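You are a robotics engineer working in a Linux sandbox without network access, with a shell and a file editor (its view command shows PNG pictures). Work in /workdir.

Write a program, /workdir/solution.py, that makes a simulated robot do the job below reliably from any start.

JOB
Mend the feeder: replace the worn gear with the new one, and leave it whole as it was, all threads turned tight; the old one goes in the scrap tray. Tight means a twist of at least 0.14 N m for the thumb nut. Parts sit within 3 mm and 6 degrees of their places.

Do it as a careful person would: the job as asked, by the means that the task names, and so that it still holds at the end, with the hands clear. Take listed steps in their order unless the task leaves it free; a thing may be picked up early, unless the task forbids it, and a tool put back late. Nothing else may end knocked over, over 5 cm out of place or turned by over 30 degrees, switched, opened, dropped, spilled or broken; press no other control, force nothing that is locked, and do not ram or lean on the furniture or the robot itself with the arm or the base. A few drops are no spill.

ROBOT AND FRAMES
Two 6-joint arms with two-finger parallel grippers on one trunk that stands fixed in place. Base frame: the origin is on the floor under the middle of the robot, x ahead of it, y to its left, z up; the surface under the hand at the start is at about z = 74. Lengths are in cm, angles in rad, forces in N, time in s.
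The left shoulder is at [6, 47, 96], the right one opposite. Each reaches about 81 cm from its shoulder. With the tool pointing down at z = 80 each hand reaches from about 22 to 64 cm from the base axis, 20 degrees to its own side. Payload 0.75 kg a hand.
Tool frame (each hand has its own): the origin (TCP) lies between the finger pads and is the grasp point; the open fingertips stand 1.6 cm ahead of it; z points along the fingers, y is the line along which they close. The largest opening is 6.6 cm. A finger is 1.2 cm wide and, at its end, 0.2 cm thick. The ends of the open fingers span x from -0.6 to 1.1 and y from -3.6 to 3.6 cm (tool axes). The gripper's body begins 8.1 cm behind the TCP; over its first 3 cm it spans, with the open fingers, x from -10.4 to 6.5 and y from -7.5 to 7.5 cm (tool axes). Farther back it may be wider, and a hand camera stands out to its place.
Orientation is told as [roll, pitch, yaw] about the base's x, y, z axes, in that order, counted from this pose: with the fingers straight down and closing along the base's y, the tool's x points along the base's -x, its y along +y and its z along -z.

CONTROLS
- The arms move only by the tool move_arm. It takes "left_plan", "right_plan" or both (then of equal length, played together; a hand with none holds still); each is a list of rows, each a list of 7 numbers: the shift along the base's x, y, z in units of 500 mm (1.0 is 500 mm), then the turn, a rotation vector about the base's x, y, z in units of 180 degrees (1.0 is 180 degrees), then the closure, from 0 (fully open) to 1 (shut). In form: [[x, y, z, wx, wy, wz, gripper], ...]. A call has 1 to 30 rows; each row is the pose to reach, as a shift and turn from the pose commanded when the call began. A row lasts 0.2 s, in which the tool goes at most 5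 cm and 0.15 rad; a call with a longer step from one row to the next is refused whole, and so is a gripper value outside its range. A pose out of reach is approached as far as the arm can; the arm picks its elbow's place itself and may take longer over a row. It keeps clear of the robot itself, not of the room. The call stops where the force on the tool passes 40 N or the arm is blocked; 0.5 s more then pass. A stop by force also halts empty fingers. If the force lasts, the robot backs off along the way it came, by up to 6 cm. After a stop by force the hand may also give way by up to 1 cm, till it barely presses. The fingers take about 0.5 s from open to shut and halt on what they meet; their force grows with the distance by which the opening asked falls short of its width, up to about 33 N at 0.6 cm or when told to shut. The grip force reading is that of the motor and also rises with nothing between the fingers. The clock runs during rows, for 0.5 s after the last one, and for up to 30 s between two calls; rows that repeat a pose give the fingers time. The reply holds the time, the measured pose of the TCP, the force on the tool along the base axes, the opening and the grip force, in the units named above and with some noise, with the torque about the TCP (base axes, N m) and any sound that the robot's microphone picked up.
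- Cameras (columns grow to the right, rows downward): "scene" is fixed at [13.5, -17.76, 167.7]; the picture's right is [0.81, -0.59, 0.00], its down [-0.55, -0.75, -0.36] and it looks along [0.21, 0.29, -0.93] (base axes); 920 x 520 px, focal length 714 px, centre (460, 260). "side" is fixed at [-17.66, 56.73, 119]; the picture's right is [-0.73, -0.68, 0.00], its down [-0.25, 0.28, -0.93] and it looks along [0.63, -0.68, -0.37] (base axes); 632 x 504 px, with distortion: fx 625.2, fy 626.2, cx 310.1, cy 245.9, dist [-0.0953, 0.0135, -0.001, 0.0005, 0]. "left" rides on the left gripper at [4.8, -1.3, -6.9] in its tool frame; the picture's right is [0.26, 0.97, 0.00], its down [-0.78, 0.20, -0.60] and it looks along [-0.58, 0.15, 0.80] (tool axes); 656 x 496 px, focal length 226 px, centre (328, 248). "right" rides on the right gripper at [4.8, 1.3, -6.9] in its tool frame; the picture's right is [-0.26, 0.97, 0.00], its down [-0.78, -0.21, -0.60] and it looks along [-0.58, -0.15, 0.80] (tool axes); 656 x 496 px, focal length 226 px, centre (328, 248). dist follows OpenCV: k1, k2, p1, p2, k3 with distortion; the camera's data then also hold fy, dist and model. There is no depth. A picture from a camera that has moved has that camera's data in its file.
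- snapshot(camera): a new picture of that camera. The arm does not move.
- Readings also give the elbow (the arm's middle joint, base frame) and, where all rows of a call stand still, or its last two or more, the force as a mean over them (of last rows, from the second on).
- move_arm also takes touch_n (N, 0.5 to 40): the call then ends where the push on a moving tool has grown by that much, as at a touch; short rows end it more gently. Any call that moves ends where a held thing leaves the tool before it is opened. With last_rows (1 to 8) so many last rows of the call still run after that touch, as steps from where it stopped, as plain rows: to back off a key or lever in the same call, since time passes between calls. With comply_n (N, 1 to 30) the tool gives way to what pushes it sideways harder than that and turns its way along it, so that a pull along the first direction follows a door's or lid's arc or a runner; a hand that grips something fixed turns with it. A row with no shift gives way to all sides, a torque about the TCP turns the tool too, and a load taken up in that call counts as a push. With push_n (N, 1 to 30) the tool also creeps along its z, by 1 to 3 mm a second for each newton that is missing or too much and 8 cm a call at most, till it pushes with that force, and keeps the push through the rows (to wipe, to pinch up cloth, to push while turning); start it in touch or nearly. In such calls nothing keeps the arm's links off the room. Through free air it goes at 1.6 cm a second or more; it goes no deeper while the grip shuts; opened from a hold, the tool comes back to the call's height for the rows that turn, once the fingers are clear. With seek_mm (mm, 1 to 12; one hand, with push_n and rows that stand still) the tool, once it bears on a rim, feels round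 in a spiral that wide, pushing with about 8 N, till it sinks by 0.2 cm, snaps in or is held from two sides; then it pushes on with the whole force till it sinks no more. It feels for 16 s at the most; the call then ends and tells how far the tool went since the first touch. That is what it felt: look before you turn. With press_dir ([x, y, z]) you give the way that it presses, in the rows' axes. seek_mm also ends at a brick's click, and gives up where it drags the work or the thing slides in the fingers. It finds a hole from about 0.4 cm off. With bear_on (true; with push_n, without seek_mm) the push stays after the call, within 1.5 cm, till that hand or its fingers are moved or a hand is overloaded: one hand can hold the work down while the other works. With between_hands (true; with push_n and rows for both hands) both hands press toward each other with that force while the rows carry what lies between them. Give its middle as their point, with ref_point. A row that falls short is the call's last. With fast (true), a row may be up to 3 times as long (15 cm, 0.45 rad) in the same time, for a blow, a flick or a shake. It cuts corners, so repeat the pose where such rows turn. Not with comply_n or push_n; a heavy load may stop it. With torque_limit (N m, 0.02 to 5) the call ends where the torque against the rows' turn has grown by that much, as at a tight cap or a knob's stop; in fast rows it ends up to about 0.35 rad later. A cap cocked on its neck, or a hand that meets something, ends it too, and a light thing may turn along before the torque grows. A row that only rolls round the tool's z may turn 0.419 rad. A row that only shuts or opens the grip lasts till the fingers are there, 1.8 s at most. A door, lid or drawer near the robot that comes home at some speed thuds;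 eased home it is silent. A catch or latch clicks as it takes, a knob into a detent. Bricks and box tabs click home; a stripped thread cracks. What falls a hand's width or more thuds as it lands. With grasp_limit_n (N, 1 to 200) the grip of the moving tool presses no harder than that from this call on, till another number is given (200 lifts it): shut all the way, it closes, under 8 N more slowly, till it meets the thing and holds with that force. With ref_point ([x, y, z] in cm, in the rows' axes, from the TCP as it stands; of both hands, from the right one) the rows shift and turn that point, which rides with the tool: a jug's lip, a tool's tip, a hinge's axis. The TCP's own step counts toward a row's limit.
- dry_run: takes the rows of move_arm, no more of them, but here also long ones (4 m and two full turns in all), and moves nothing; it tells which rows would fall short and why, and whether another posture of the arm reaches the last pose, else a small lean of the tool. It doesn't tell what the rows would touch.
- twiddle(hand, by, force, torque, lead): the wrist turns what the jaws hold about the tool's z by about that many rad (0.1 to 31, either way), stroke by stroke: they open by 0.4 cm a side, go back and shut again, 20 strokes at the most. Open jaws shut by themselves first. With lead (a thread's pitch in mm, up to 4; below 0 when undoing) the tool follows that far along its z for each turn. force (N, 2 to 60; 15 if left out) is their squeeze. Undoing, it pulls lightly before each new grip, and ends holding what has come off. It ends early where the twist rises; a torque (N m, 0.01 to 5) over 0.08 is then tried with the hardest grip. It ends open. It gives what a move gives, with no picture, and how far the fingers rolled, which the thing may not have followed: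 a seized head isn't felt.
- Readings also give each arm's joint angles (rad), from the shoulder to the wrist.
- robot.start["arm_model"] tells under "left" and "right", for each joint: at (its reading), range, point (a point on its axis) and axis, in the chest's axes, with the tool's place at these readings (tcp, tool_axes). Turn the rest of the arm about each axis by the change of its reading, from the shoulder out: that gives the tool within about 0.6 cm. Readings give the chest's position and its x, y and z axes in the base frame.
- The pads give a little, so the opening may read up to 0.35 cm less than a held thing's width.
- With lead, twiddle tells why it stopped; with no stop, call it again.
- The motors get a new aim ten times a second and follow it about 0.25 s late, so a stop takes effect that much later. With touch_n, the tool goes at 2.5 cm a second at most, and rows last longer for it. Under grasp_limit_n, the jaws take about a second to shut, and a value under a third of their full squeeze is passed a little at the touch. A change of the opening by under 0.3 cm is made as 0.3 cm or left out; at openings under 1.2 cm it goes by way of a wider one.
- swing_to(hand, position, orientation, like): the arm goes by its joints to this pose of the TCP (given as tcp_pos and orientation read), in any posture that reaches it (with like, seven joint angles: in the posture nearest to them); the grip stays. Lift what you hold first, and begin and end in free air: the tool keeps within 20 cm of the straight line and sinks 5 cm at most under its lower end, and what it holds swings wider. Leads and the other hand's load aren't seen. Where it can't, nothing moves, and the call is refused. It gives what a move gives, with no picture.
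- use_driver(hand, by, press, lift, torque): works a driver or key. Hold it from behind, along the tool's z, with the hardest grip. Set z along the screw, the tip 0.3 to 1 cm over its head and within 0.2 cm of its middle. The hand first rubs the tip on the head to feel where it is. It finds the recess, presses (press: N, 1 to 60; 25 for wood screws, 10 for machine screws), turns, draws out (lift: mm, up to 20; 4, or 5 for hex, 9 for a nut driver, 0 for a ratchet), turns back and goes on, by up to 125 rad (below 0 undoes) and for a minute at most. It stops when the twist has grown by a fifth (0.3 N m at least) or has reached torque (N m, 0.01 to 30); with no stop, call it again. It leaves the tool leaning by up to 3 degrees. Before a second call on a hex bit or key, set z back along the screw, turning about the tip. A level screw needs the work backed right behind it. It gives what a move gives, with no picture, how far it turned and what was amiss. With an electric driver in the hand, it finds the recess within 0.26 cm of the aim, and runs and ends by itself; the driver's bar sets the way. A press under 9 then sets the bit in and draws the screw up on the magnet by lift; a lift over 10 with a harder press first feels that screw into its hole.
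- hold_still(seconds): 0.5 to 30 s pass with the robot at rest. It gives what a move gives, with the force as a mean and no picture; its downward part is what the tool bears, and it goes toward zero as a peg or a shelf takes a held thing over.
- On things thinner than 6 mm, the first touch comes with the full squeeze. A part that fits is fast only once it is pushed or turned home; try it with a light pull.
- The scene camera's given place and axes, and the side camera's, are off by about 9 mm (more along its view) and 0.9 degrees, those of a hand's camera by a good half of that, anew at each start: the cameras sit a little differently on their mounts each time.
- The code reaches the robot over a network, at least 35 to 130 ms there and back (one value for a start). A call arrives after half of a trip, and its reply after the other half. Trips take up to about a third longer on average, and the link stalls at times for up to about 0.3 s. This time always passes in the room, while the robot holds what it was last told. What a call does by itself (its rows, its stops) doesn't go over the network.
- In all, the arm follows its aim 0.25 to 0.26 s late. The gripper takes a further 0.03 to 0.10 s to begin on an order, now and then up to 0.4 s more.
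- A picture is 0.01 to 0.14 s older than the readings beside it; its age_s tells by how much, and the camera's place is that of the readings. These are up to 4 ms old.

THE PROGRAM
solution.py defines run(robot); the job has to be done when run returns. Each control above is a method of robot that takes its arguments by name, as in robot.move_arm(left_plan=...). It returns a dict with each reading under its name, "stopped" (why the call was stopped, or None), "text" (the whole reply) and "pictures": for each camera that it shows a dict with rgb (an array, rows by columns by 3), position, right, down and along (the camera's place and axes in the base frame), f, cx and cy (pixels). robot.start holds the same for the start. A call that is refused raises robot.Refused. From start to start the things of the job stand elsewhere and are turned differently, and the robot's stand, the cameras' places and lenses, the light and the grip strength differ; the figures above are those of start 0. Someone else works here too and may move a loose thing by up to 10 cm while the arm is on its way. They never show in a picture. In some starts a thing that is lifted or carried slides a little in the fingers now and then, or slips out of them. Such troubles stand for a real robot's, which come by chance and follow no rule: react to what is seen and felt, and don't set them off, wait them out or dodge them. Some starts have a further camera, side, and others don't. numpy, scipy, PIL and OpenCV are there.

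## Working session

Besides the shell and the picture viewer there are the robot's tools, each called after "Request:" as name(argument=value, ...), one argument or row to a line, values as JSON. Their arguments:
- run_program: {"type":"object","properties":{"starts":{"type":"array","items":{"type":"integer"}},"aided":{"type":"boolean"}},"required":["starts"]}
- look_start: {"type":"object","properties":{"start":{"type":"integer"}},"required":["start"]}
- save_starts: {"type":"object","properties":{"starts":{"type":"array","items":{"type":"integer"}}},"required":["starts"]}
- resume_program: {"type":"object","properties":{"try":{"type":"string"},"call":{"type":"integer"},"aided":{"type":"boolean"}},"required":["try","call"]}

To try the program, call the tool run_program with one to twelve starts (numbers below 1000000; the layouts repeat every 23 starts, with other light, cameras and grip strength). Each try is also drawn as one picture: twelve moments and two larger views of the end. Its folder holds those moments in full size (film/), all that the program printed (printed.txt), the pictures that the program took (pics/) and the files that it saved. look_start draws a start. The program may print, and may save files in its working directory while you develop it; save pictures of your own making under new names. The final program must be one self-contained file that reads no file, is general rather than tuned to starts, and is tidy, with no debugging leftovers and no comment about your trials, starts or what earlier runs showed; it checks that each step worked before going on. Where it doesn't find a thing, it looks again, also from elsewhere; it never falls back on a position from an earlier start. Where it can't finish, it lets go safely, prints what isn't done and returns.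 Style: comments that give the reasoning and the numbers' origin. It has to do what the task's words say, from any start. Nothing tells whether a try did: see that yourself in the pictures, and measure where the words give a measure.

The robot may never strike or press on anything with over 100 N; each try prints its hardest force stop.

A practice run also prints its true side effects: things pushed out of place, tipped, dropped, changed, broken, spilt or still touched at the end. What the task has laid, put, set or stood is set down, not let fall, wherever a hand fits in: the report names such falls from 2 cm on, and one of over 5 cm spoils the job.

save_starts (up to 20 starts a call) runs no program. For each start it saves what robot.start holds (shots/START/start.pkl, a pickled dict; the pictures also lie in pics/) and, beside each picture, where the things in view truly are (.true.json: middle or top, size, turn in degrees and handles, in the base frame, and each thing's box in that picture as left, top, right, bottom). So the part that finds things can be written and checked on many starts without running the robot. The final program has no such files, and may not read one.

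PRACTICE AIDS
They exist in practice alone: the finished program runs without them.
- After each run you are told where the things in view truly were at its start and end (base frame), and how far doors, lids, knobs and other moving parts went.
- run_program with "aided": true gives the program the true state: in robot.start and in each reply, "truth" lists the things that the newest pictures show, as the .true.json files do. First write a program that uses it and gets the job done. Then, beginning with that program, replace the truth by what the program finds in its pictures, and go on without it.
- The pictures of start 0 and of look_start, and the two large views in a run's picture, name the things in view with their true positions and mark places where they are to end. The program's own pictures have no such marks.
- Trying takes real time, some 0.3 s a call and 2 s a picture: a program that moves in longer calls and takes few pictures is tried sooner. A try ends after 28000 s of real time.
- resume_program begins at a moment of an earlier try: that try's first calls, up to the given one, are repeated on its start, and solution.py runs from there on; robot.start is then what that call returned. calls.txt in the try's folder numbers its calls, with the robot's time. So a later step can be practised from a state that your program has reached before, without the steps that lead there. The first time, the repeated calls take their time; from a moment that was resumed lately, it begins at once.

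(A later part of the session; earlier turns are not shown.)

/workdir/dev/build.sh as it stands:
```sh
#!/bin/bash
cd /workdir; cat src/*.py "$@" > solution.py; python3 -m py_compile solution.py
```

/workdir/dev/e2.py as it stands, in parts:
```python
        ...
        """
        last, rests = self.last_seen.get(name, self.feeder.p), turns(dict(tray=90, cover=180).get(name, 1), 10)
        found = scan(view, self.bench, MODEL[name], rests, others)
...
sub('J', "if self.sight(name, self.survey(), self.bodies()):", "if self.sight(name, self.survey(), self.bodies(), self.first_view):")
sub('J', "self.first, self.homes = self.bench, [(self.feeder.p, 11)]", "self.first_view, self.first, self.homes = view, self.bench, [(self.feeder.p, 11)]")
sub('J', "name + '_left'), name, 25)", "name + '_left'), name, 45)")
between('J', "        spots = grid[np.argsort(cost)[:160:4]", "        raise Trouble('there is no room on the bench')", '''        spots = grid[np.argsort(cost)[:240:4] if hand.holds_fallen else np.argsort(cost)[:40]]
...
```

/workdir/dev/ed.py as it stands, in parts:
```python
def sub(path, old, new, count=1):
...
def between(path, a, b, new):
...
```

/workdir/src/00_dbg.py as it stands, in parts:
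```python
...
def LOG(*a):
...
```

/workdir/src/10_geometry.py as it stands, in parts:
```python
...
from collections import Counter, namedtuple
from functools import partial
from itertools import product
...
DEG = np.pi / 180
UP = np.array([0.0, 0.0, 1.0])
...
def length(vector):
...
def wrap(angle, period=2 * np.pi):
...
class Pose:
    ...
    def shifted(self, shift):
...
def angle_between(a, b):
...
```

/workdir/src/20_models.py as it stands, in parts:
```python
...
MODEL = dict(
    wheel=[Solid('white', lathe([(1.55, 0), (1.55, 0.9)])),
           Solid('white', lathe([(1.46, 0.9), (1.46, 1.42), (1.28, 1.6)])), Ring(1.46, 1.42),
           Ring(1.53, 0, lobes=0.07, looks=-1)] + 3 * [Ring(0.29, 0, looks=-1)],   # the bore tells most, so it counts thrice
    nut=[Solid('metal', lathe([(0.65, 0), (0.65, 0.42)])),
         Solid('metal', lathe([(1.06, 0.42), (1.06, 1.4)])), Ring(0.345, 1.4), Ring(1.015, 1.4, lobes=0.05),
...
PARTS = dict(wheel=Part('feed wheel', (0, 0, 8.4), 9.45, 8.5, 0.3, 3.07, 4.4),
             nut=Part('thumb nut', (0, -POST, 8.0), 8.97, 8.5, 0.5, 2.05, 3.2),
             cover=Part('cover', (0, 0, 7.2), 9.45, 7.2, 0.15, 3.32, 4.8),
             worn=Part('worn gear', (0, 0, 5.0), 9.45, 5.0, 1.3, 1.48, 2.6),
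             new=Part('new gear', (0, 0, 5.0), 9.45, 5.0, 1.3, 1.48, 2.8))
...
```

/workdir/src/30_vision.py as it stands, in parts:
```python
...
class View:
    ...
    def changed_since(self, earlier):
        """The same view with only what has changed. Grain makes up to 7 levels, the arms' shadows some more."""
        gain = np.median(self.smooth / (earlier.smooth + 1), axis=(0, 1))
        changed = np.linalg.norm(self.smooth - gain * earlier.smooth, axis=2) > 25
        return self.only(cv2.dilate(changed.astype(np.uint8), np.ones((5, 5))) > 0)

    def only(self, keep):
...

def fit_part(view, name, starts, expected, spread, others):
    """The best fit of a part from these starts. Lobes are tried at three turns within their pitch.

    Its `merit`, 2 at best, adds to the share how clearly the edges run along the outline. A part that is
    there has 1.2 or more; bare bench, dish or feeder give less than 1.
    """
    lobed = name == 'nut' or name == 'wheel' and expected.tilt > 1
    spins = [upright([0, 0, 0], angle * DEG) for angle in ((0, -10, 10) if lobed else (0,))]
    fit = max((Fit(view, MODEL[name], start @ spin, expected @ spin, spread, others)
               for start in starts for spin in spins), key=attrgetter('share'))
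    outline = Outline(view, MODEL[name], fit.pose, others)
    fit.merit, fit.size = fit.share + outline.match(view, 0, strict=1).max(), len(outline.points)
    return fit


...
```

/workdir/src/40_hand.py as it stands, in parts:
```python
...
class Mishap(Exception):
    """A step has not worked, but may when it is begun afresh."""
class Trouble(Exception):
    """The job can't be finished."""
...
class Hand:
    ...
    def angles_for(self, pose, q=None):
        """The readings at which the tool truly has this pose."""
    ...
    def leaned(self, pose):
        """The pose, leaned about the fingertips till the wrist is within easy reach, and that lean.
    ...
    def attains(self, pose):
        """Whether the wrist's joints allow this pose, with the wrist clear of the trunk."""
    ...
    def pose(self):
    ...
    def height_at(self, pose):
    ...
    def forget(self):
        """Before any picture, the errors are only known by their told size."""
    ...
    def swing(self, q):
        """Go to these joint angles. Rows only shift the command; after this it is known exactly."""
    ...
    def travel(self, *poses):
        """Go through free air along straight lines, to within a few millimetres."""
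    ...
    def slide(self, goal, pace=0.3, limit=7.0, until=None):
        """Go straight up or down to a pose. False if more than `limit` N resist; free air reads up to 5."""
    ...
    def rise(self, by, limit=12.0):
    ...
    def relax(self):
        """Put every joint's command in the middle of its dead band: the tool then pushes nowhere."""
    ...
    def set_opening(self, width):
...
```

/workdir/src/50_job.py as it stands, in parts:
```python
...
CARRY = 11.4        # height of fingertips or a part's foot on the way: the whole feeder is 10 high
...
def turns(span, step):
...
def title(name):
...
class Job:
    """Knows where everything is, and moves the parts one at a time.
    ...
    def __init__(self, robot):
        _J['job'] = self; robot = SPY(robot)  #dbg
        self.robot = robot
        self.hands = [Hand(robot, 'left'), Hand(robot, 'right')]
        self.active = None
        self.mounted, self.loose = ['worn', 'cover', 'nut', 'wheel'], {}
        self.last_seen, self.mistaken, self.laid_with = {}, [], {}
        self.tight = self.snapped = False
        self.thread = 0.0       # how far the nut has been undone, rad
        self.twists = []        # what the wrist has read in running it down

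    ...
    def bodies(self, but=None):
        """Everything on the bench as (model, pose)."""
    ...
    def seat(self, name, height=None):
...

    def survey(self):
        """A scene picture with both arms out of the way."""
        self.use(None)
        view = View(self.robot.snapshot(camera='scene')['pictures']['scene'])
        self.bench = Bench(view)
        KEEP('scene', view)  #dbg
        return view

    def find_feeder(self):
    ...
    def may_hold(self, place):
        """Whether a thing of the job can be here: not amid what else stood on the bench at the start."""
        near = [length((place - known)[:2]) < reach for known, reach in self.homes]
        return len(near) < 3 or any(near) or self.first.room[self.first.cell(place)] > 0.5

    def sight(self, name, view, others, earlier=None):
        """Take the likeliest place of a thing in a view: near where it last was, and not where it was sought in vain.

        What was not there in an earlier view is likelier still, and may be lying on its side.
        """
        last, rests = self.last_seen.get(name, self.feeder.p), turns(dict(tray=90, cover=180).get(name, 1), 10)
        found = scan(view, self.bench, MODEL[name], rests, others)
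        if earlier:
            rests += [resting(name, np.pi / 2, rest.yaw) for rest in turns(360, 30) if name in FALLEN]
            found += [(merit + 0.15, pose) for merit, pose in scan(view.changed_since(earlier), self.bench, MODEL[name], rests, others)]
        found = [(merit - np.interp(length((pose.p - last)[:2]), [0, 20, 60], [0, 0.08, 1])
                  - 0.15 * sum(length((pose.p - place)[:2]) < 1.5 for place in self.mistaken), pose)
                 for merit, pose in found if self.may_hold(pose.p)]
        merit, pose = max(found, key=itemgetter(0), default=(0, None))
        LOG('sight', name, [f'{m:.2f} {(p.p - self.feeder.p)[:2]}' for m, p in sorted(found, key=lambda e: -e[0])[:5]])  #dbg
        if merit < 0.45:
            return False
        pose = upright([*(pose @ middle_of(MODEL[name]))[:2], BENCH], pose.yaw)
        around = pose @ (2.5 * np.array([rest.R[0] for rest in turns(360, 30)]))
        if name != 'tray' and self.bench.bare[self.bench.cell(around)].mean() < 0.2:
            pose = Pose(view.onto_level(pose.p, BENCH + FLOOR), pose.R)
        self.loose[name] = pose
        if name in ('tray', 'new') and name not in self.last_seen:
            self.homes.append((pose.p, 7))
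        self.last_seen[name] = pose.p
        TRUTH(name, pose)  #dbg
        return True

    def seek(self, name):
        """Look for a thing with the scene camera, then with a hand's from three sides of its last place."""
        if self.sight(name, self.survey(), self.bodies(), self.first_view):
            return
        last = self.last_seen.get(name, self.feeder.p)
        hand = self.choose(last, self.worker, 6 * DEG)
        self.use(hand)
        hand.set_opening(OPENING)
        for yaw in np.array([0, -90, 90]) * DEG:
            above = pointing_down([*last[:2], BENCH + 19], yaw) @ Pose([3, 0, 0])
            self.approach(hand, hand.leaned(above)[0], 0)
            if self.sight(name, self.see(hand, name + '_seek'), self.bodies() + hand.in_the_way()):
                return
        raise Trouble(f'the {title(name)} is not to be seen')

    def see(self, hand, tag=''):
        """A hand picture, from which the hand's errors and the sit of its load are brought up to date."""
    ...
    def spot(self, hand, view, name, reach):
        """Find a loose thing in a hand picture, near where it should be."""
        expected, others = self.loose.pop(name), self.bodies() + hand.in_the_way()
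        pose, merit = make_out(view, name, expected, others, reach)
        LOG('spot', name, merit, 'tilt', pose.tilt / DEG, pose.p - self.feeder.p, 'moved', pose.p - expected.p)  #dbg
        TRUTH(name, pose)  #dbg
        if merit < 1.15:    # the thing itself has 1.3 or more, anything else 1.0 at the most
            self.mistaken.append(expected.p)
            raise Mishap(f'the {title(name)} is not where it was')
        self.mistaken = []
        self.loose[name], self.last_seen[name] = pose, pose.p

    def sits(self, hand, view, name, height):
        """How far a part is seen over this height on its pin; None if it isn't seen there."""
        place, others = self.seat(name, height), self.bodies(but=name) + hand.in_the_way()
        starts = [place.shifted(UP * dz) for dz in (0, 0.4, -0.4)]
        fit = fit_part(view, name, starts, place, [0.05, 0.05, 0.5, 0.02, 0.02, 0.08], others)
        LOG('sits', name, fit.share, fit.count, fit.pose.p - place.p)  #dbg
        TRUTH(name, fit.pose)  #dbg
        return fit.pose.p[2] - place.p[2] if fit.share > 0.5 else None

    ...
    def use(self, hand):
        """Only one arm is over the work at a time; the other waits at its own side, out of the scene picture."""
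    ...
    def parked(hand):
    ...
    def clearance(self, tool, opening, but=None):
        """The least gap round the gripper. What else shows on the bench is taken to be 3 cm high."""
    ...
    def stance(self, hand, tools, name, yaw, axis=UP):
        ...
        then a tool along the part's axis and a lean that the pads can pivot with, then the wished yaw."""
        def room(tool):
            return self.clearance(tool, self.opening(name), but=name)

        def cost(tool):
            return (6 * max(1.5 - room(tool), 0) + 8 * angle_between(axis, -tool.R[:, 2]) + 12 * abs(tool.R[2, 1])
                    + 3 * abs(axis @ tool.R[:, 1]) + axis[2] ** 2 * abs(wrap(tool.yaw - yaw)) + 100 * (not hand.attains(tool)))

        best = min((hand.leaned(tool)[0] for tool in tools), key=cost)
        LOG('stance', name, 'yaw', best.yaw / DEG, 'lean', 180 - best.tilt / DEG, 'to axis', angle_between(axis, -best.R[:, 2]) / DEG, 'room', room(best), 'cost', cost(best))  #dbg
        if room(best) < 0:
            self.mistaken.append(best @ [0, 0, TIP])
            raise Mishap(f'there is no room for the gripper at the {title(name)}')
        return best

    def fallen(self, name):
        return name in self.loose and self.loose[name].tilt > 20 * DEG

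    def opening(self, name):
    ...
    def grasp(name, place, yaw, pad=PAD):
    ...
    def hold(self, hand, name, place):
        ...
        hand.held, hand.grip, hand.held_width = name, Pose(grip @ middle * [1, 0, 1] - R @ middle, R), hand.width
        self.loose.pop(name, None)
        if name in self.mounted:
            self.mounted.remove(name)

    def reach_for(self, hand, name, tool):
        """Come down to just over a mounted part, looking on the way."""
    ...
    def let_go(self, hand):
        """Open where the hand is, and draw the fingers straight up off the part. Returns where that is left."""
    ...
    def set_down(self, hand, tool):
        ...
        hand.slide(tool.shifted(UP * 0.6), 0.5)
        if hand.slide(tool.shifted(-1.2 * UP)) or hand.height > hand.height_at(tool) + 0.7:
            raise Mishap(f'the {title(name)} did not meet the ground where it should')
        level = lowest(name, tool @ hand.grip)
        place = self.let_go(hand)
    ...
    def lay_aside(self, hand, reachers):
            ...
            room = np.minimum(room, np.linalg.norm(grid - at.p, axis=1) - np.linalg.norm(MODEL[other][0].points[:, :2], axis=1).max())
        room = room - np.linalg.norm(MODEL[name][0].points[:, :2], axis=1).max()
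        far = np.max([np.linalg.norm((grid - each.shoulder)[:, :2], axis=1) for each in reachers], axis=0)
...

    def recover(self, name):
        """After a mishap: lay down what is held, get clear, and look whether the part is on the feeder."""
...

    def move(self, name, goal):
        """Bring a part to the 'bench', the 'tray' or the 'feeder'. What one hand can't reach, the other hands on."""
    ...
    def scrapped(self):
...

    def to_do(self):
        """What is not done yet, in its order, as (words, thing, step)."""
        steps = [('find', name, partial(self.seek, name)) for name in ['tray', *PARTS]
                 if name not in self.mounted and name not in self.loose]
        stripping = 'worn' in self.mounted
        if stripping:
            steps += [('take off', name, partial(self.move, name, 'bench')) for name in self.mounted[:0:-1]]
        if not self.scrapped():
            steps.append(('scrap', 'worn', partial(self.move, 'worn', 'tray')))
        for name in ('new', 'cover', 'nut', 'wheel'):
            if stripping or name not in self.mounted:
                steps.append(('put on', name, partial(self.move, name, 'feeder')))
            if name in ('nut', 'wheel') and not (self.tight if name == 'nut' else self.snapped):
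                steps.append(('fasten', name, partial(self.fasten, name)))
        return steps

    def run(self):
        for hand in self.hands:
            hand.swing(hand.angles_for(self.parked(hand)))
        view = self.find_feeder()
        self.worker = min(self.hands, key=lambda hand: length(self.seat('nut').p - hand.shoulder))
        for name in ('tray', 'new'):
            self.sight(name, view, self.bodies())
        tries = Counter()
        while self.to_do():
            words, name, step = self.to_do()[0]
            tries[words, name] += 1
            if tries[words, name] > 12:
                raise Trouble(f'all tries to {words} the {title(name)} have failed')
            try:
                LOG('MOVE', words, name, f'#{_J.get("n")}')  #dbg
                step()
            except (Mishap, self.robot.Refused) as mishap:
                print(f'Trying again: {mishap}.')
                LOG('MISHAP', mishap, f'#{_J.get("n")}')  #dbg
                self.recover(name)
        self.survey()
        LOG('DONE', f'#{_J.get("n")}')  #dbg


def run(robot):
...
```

View /workdir/v/u1.png

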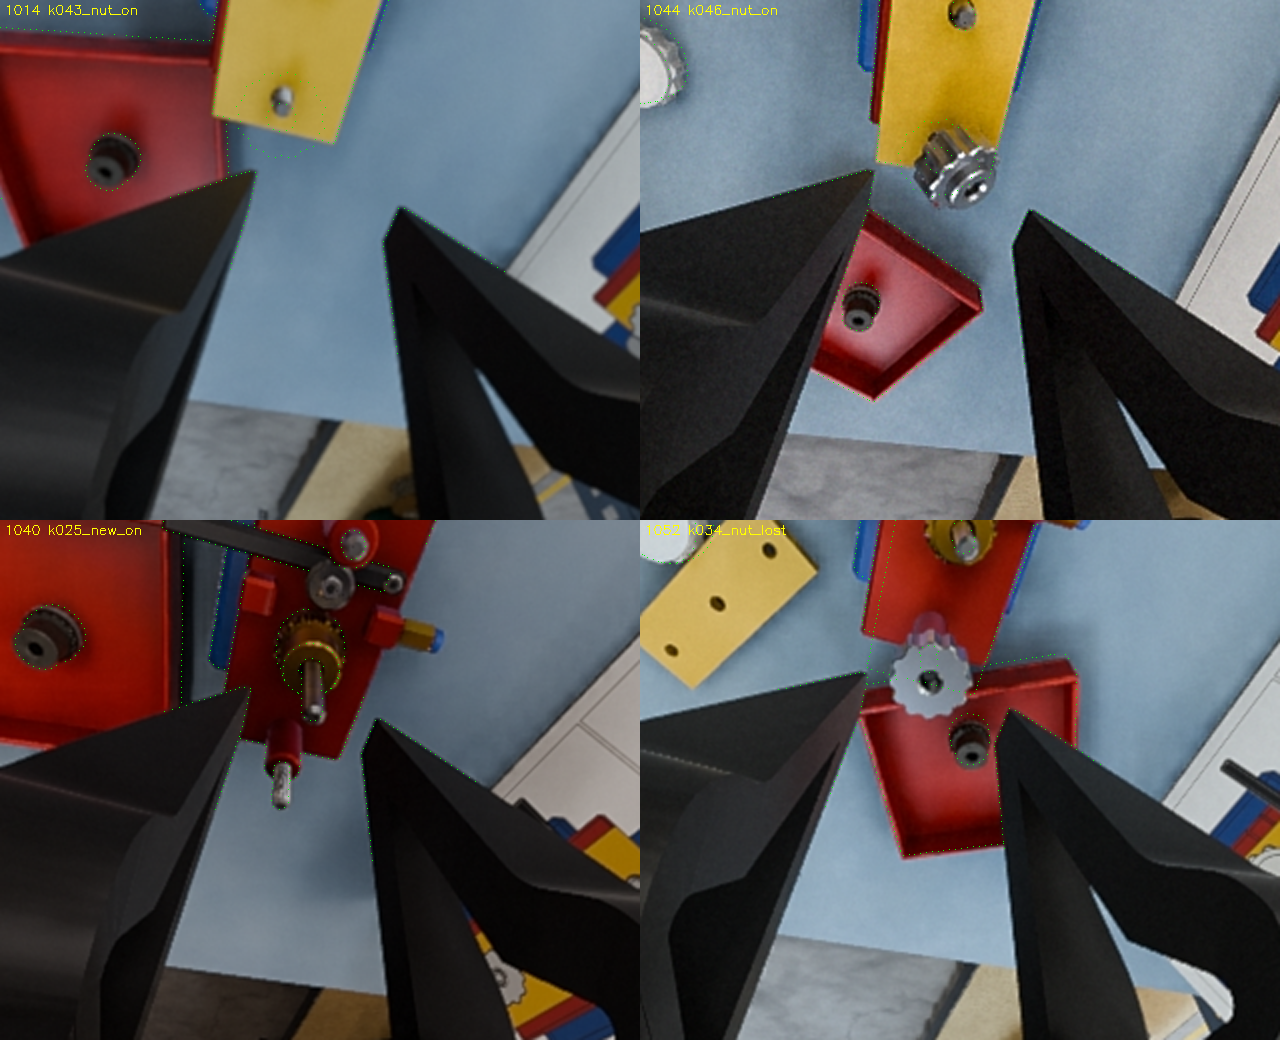

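```bash
cd /workdir/dev; cat d1.py | head -40; python3 - <<'E'
from ed import sub, between
sub('V',"""        return self.only(cv2.dilate(changed.astype(np.uint8), np.ones((5, 5))) > 0)""",
"""        patches = cv2.erode(changed.astype(np.uint8), np.ones((3, 3)))      # thinner ones are edges that have crept
        return self.only(cv2.dilate(patches, np.ones((7, 7))) > 0)""")
sub('J',"""        self.last_seen, self.mistaken, self.laid_with = {}, [], {}
""","""        self.last_seen, self.laid_with = {}, {}
        self.mistaken = []      # where the part now wanted could not be taken
        self.blocked = []       # where a part could not be laid
        self.upset = None       # the thing with which a step has just gone wrong
""")
sub('J',"""                self.first_view, self.first, self.homes = view, self.bench, [(self.feeder.p, 11)]
""","""                self.first_view, self.first, self.homes = view, self.bench, dict(feeder=(self.feeder.p, 11))
                self.last_seen = dict(tray=self.feeder.p, new=self.feeder.p)
""")
sub('J',"for known, reach in self.homes]","for known, reach in self.homes.values()]")
sub('J',"last, rests = self.last_seen.get(name, self.feeder.p), turns(","last, rests = self.last_seen[name], turns(")
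sub('J',"""        if name in ('tray', 'new') and name not in self.last_seen:
            self.homes.append((pose.p, 7))
""","""        if name in ('tray', 'new'):
            self.homes.setdefault(name, (pose.p, 7))
""")
sub('J',"        last = self.last_seen.get(name, self.feeder.p)\n","        last = self.last_seen[name]\n")
sub('J',"""        if merit < 1.15:    # the thing itself has 1.3 or more, anything else 1.0 at the most
            self.mistaken.append(expected.p)
            raise Mishap(f'the {title(name)} is not where it was')
        self.mistaken = []
""","""        if merit < THERE:
            self.mistaken.append(expected.p)
            raise Mishap(f'the {title(name)} is not where it was')
""")
sub('J',"""        LOG('sits', name, fit.share, fit.count,""","""        LOG('sits', name, fit.merit, fit.count,""")
sub('J',"if fit.share > 0.5 else None","if fit.merit > THERE else None")
sub('V',"""def fit_part(view""","""THERE = 1.0     # the merit of a part that is there is 1.1 or more; bare bench, dish or feeder give up to 0.95


def fit_part(view""")
sub('V',"""
    Its `merit`, 2 at best, adds to the share how clearly the edges run along the outline. A part that is
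    there has 1.2 or more; bare bench, dish or feeder give less than 1.
""","""
    Its `merit`, 2 at best, adds to the share how clearly the edges run along the outline.
""")
between('J',"        def room(tool):","    def fallen(self","""        def room(tool):
            return self.clearance(tool, self.opening(name), but=name)

        def cost(tool):
            return (np.interp(room(tool), [-5, 0, 1.5], [260, 9, 0]) + 8 * angle_between(axis, -tool.R[:, 2]) + 12 * abs(tool.R[2, 1])
                    + 3 * abs(axis @ tool.R[:, 1]) + axis[2] ** 2 * abs(wrap(tool.yaw - yaw)) + 100 * (not hand.attains(tool)))

        best = min((hand.leaned(tool)[0] for tool in tools), key=cost)
        LOG('stance', name, 'yaw', best.yaw / DEG, 'lean', 180 - best.tilt / DEG, 'to axis', angle_between(axis, -best.R[:, 2]) / DEG, 'room', room(best), 'cost', cost(best))  #dbg
        if room(best) < -0.3:       # the shapes are known no better, and the hand feels its way down
            raise Mishap(f'there is no room for the gripper at the {title(name)}')
        return best

""")
sub('J',"""        self.loose.pop(name, None)
        if name in self.mounted:
            self.mounted.remove(name)

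    def reach_for""","""        self.forget(name)
        self.last_seen.pop(name, None)
        self.mistaken = []

    def reach_for""")
sub('J',"""    def survey(self):""","""    def forget(self, name):
        self.loose.pop(name, None)
        if name in self.mounted:
            self.mounted.remove(name)

    def survey(self):""")
sub('J',"""        if hand.slide(tool.shifted(-1.2 * UP)) or hand.height > hand.height_at(tool) + 0.7:
""","""        if hand.slide(tool.shifted(-1.2 * UP)) or hand.height > hand.height_at(tool) + 0.7:
            self.blocked.append(tool @ hand.grip.p)
""")
sub('J',"""        room = room - np.linalg.norm(MODEL[name][0]""","""        for place in self.blocked:
            room = np.minimum(room, np.linalg.norm(grid - place, axis=1) - 2)
        room = room - np.linalg.norm(MODEL[name][0]""")
between('J',"    def recover(self, name):","    def move(self",'''    def recover(self):
        """After a mishap, get the hand clear. A part that was on the feeder or in the hand may now be on its pin."""
        name, hand = self.upset, self.active
        if hand and hand.held:
            hand.relax()
            hand.rise(1.5, 30)
        elif hand:
            place, was_up = hand.pose.p, name not in self.last_seen
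            if hand.closure == 1:
                hand.set_opening(PARTS[name].opening)
            hand.rise(1.0)
            hand.travel(hand.pose.shifted(UP * max(0, CARRY - hand.height)))
            hand.swing(hand.command)
            if name in self.loose:
                self.mistaken.append(self.loose[name].p)
            on_pin = was_up and hand is self.worker and length((place - self.seat(name).p)[:2]) < 5
            if on_pin:
                hand.set_opening(PARTS[name].opening)
                hand.travel(self.grasp(name, self.seat(name, CARRY).p, self.across))
                on_pin = self.sits(hand, self.see(hand, name + '_lost'), name, PARTS[name].seat[2]) is not None
            self.forget(name)
            if on_pin:
                self.mounted.append(name)
            else:
                self.last_seen.setdefault(name, place)
        self.upset = None

''')
between('J',"    def to_do(self):",None,'''    def to_do(self):
        """What is not done yet, in its order, as (words, thing, step)."""
        held = {hand.held: hand for hand in self.hands if hand.held}
        steps = [('get clear of', self.upset, self.recover)] if self.upset else []
        steps += [('lay down', name, partial(self.lay_aside, hand, [hand])) for name, hand in held.items()]
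        steps += [('find', name, partial(self.seek, name)) for name in ('tray', 'cover', 'wheel', 'new', 'worn', 'nut')
                  if name not in [*self.mounted, *self.loose, *held]]
        stripping = 'worn' in self.mounted
        if stripping:
            steps += [('take off', name, partial(self.move, name, 'bench')) for name in self.mounted[:0:-1]]
        if not self.scrapped():
            steps.append(('scrap', 'worn', partial(self.move, 'worn', 'tray')))
        for name in ('new', 'cover', 'nut', 'wheel'):
            if stripping or name not in self.mounted:
                steps.append(('put on', name, partial(self.move, name, 'feeder')))
            if name in ('nut', 'wheel') and not (self.tight if name == 'nut' else self.snapped):
                steps.append(('fasten', name, partial(self.fasten, name)))
        return steps

    def run(self):
        for hand in self.hands:
            hand.swing(hand.angles_for(self.parked(hand)))
        view = self.find_feeder()
        self.worker = min(self.hands, key=lambda hand: length(self.seat('nut').p - hand.shoulder))
        for name in ('tray', 'new'):
            self.sight(name, view, self.bodies())
        tries = Counter()
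        while self.to_do():
            words, name, step = self.to_do()[0]
            tries[words, name] += 1
            if tries[words, name] > 12:
                raise Trouble(f'all tries to {words} the {title(name)} have failed')
            try:
                LOG('MOVE', words, name, f'#{_J.get("n")}')  #dbg
                step()
            except (Mishap, self.robot.Refused) as mishap:
                print(f'Trying again: {mishap}.')
                LOG('MISHAP', mishap, f'#{_J.get("n")}')  #dbg
                self.upset = name
        self.survey()
        LOG('DONE', f'#{_J.get("n")}')  #dbg

    def withdraw(self):
        """End with empty hands, clear of the work. A load that can't be laid anywhere is lowered till it is borne."""
        hand = self.active
        if hand and hand.held:
            hand.slide(hand.pose.shifted(-UP * (hand.height + 1)))
            self.let_go(hand)
        elif hand:
            hand.rise(1.0)
        self.use(None)


def run(robot):
    job = Job(robot)
    try:
        job.run()
    except (Trouble, Mishap, robot.Refused) as trouble:
        print(f'Not finished: {trouble}.')
        print('Not done:', '; '.join(f'{words} the {title(name)}' for words, name, _ in job.to_do()))
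        LOG('FAILED', trouble)  #dbg
        with suppress(Mishap, robot.Refused):
            job.withdraw()
''')
sub('G',"from functools","from contextlib import suppress\nfrom functools")
E
cd ..; dev/build.sh
```

```text
import sys; sys.argv=['x']; sys.path.insert(0,'dev')
from kv import *
ims=[]
for r,k in (('023_start1014','k045'),('025_start1044','k040'),('025_start1041','k025')):
    d0,v0=load(glob.glob(f'runs/{r}/k001*')[0]); d,v=load(glob.glob(f'runs/{r}/{k}*')[0])
    gain=np.median(v.smooth/(v0.smooth+1),axis=(0,1)); print(gain)
    diff=np.linalg.norm(v.smooth-v0.smooth*gain,axis=2); print(np.percentile(diff,[50,90,99]))
    ims.append(np.hstack([v.rgb,np.repeat(np.clip(diff*5,0,255)[...,None],3,2)]))
cv2.imwrite('v/t3.png',np.vstack(ims)[...,::-1])
```

```bash
cd /workdir/dev; python3 - <<'E'
from ed import sub, between
sub('J',"""        raise Trouble(f'the {title(name)} is not to be seen')

    def see(""","""        failure = Mishap if self.mistaken else Trouble      # places that were given up get another chance
        self.mistaken = []
        raise failure(f'the {title(name)} is not to be seen')

    def see(""")
E
cd ..; dev/build.sh; cat dev/brief.py
```

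```text
"""brief.py NNN: verdict per start from the logs' last truth"""
import sys, glob, pickle, re, numpy as np
for r in sorted(glob.glob(f'/workdir/runs/{sys.argv[1]}_start*'), key=lambda s: int(s.split('start')[1])):
    log = open(r + '/log.txt').read()
    end = re.findall(r'^(?:DONE|FAILED).*', log, re.M)
    puts = ' '.join(f'{n}:{a}/{o}' for n, a, o in re.findall(r'^put_on (\w+) aside (\S+) over (\S+)', log, re.M))
    print('==', r.split('/')[-1], int(r.split('start')[1]) % 23, end, puts, re.findall(r'^PROBE (\S+)', log, re.M))
    for l in re.findall(r'^(?:MISHAP|NOTE).*', log, re.M):
        if not re.search(r"None \['heard: (pop|snap)'\]|since the first touch", l): print('     ', l[:170])
```

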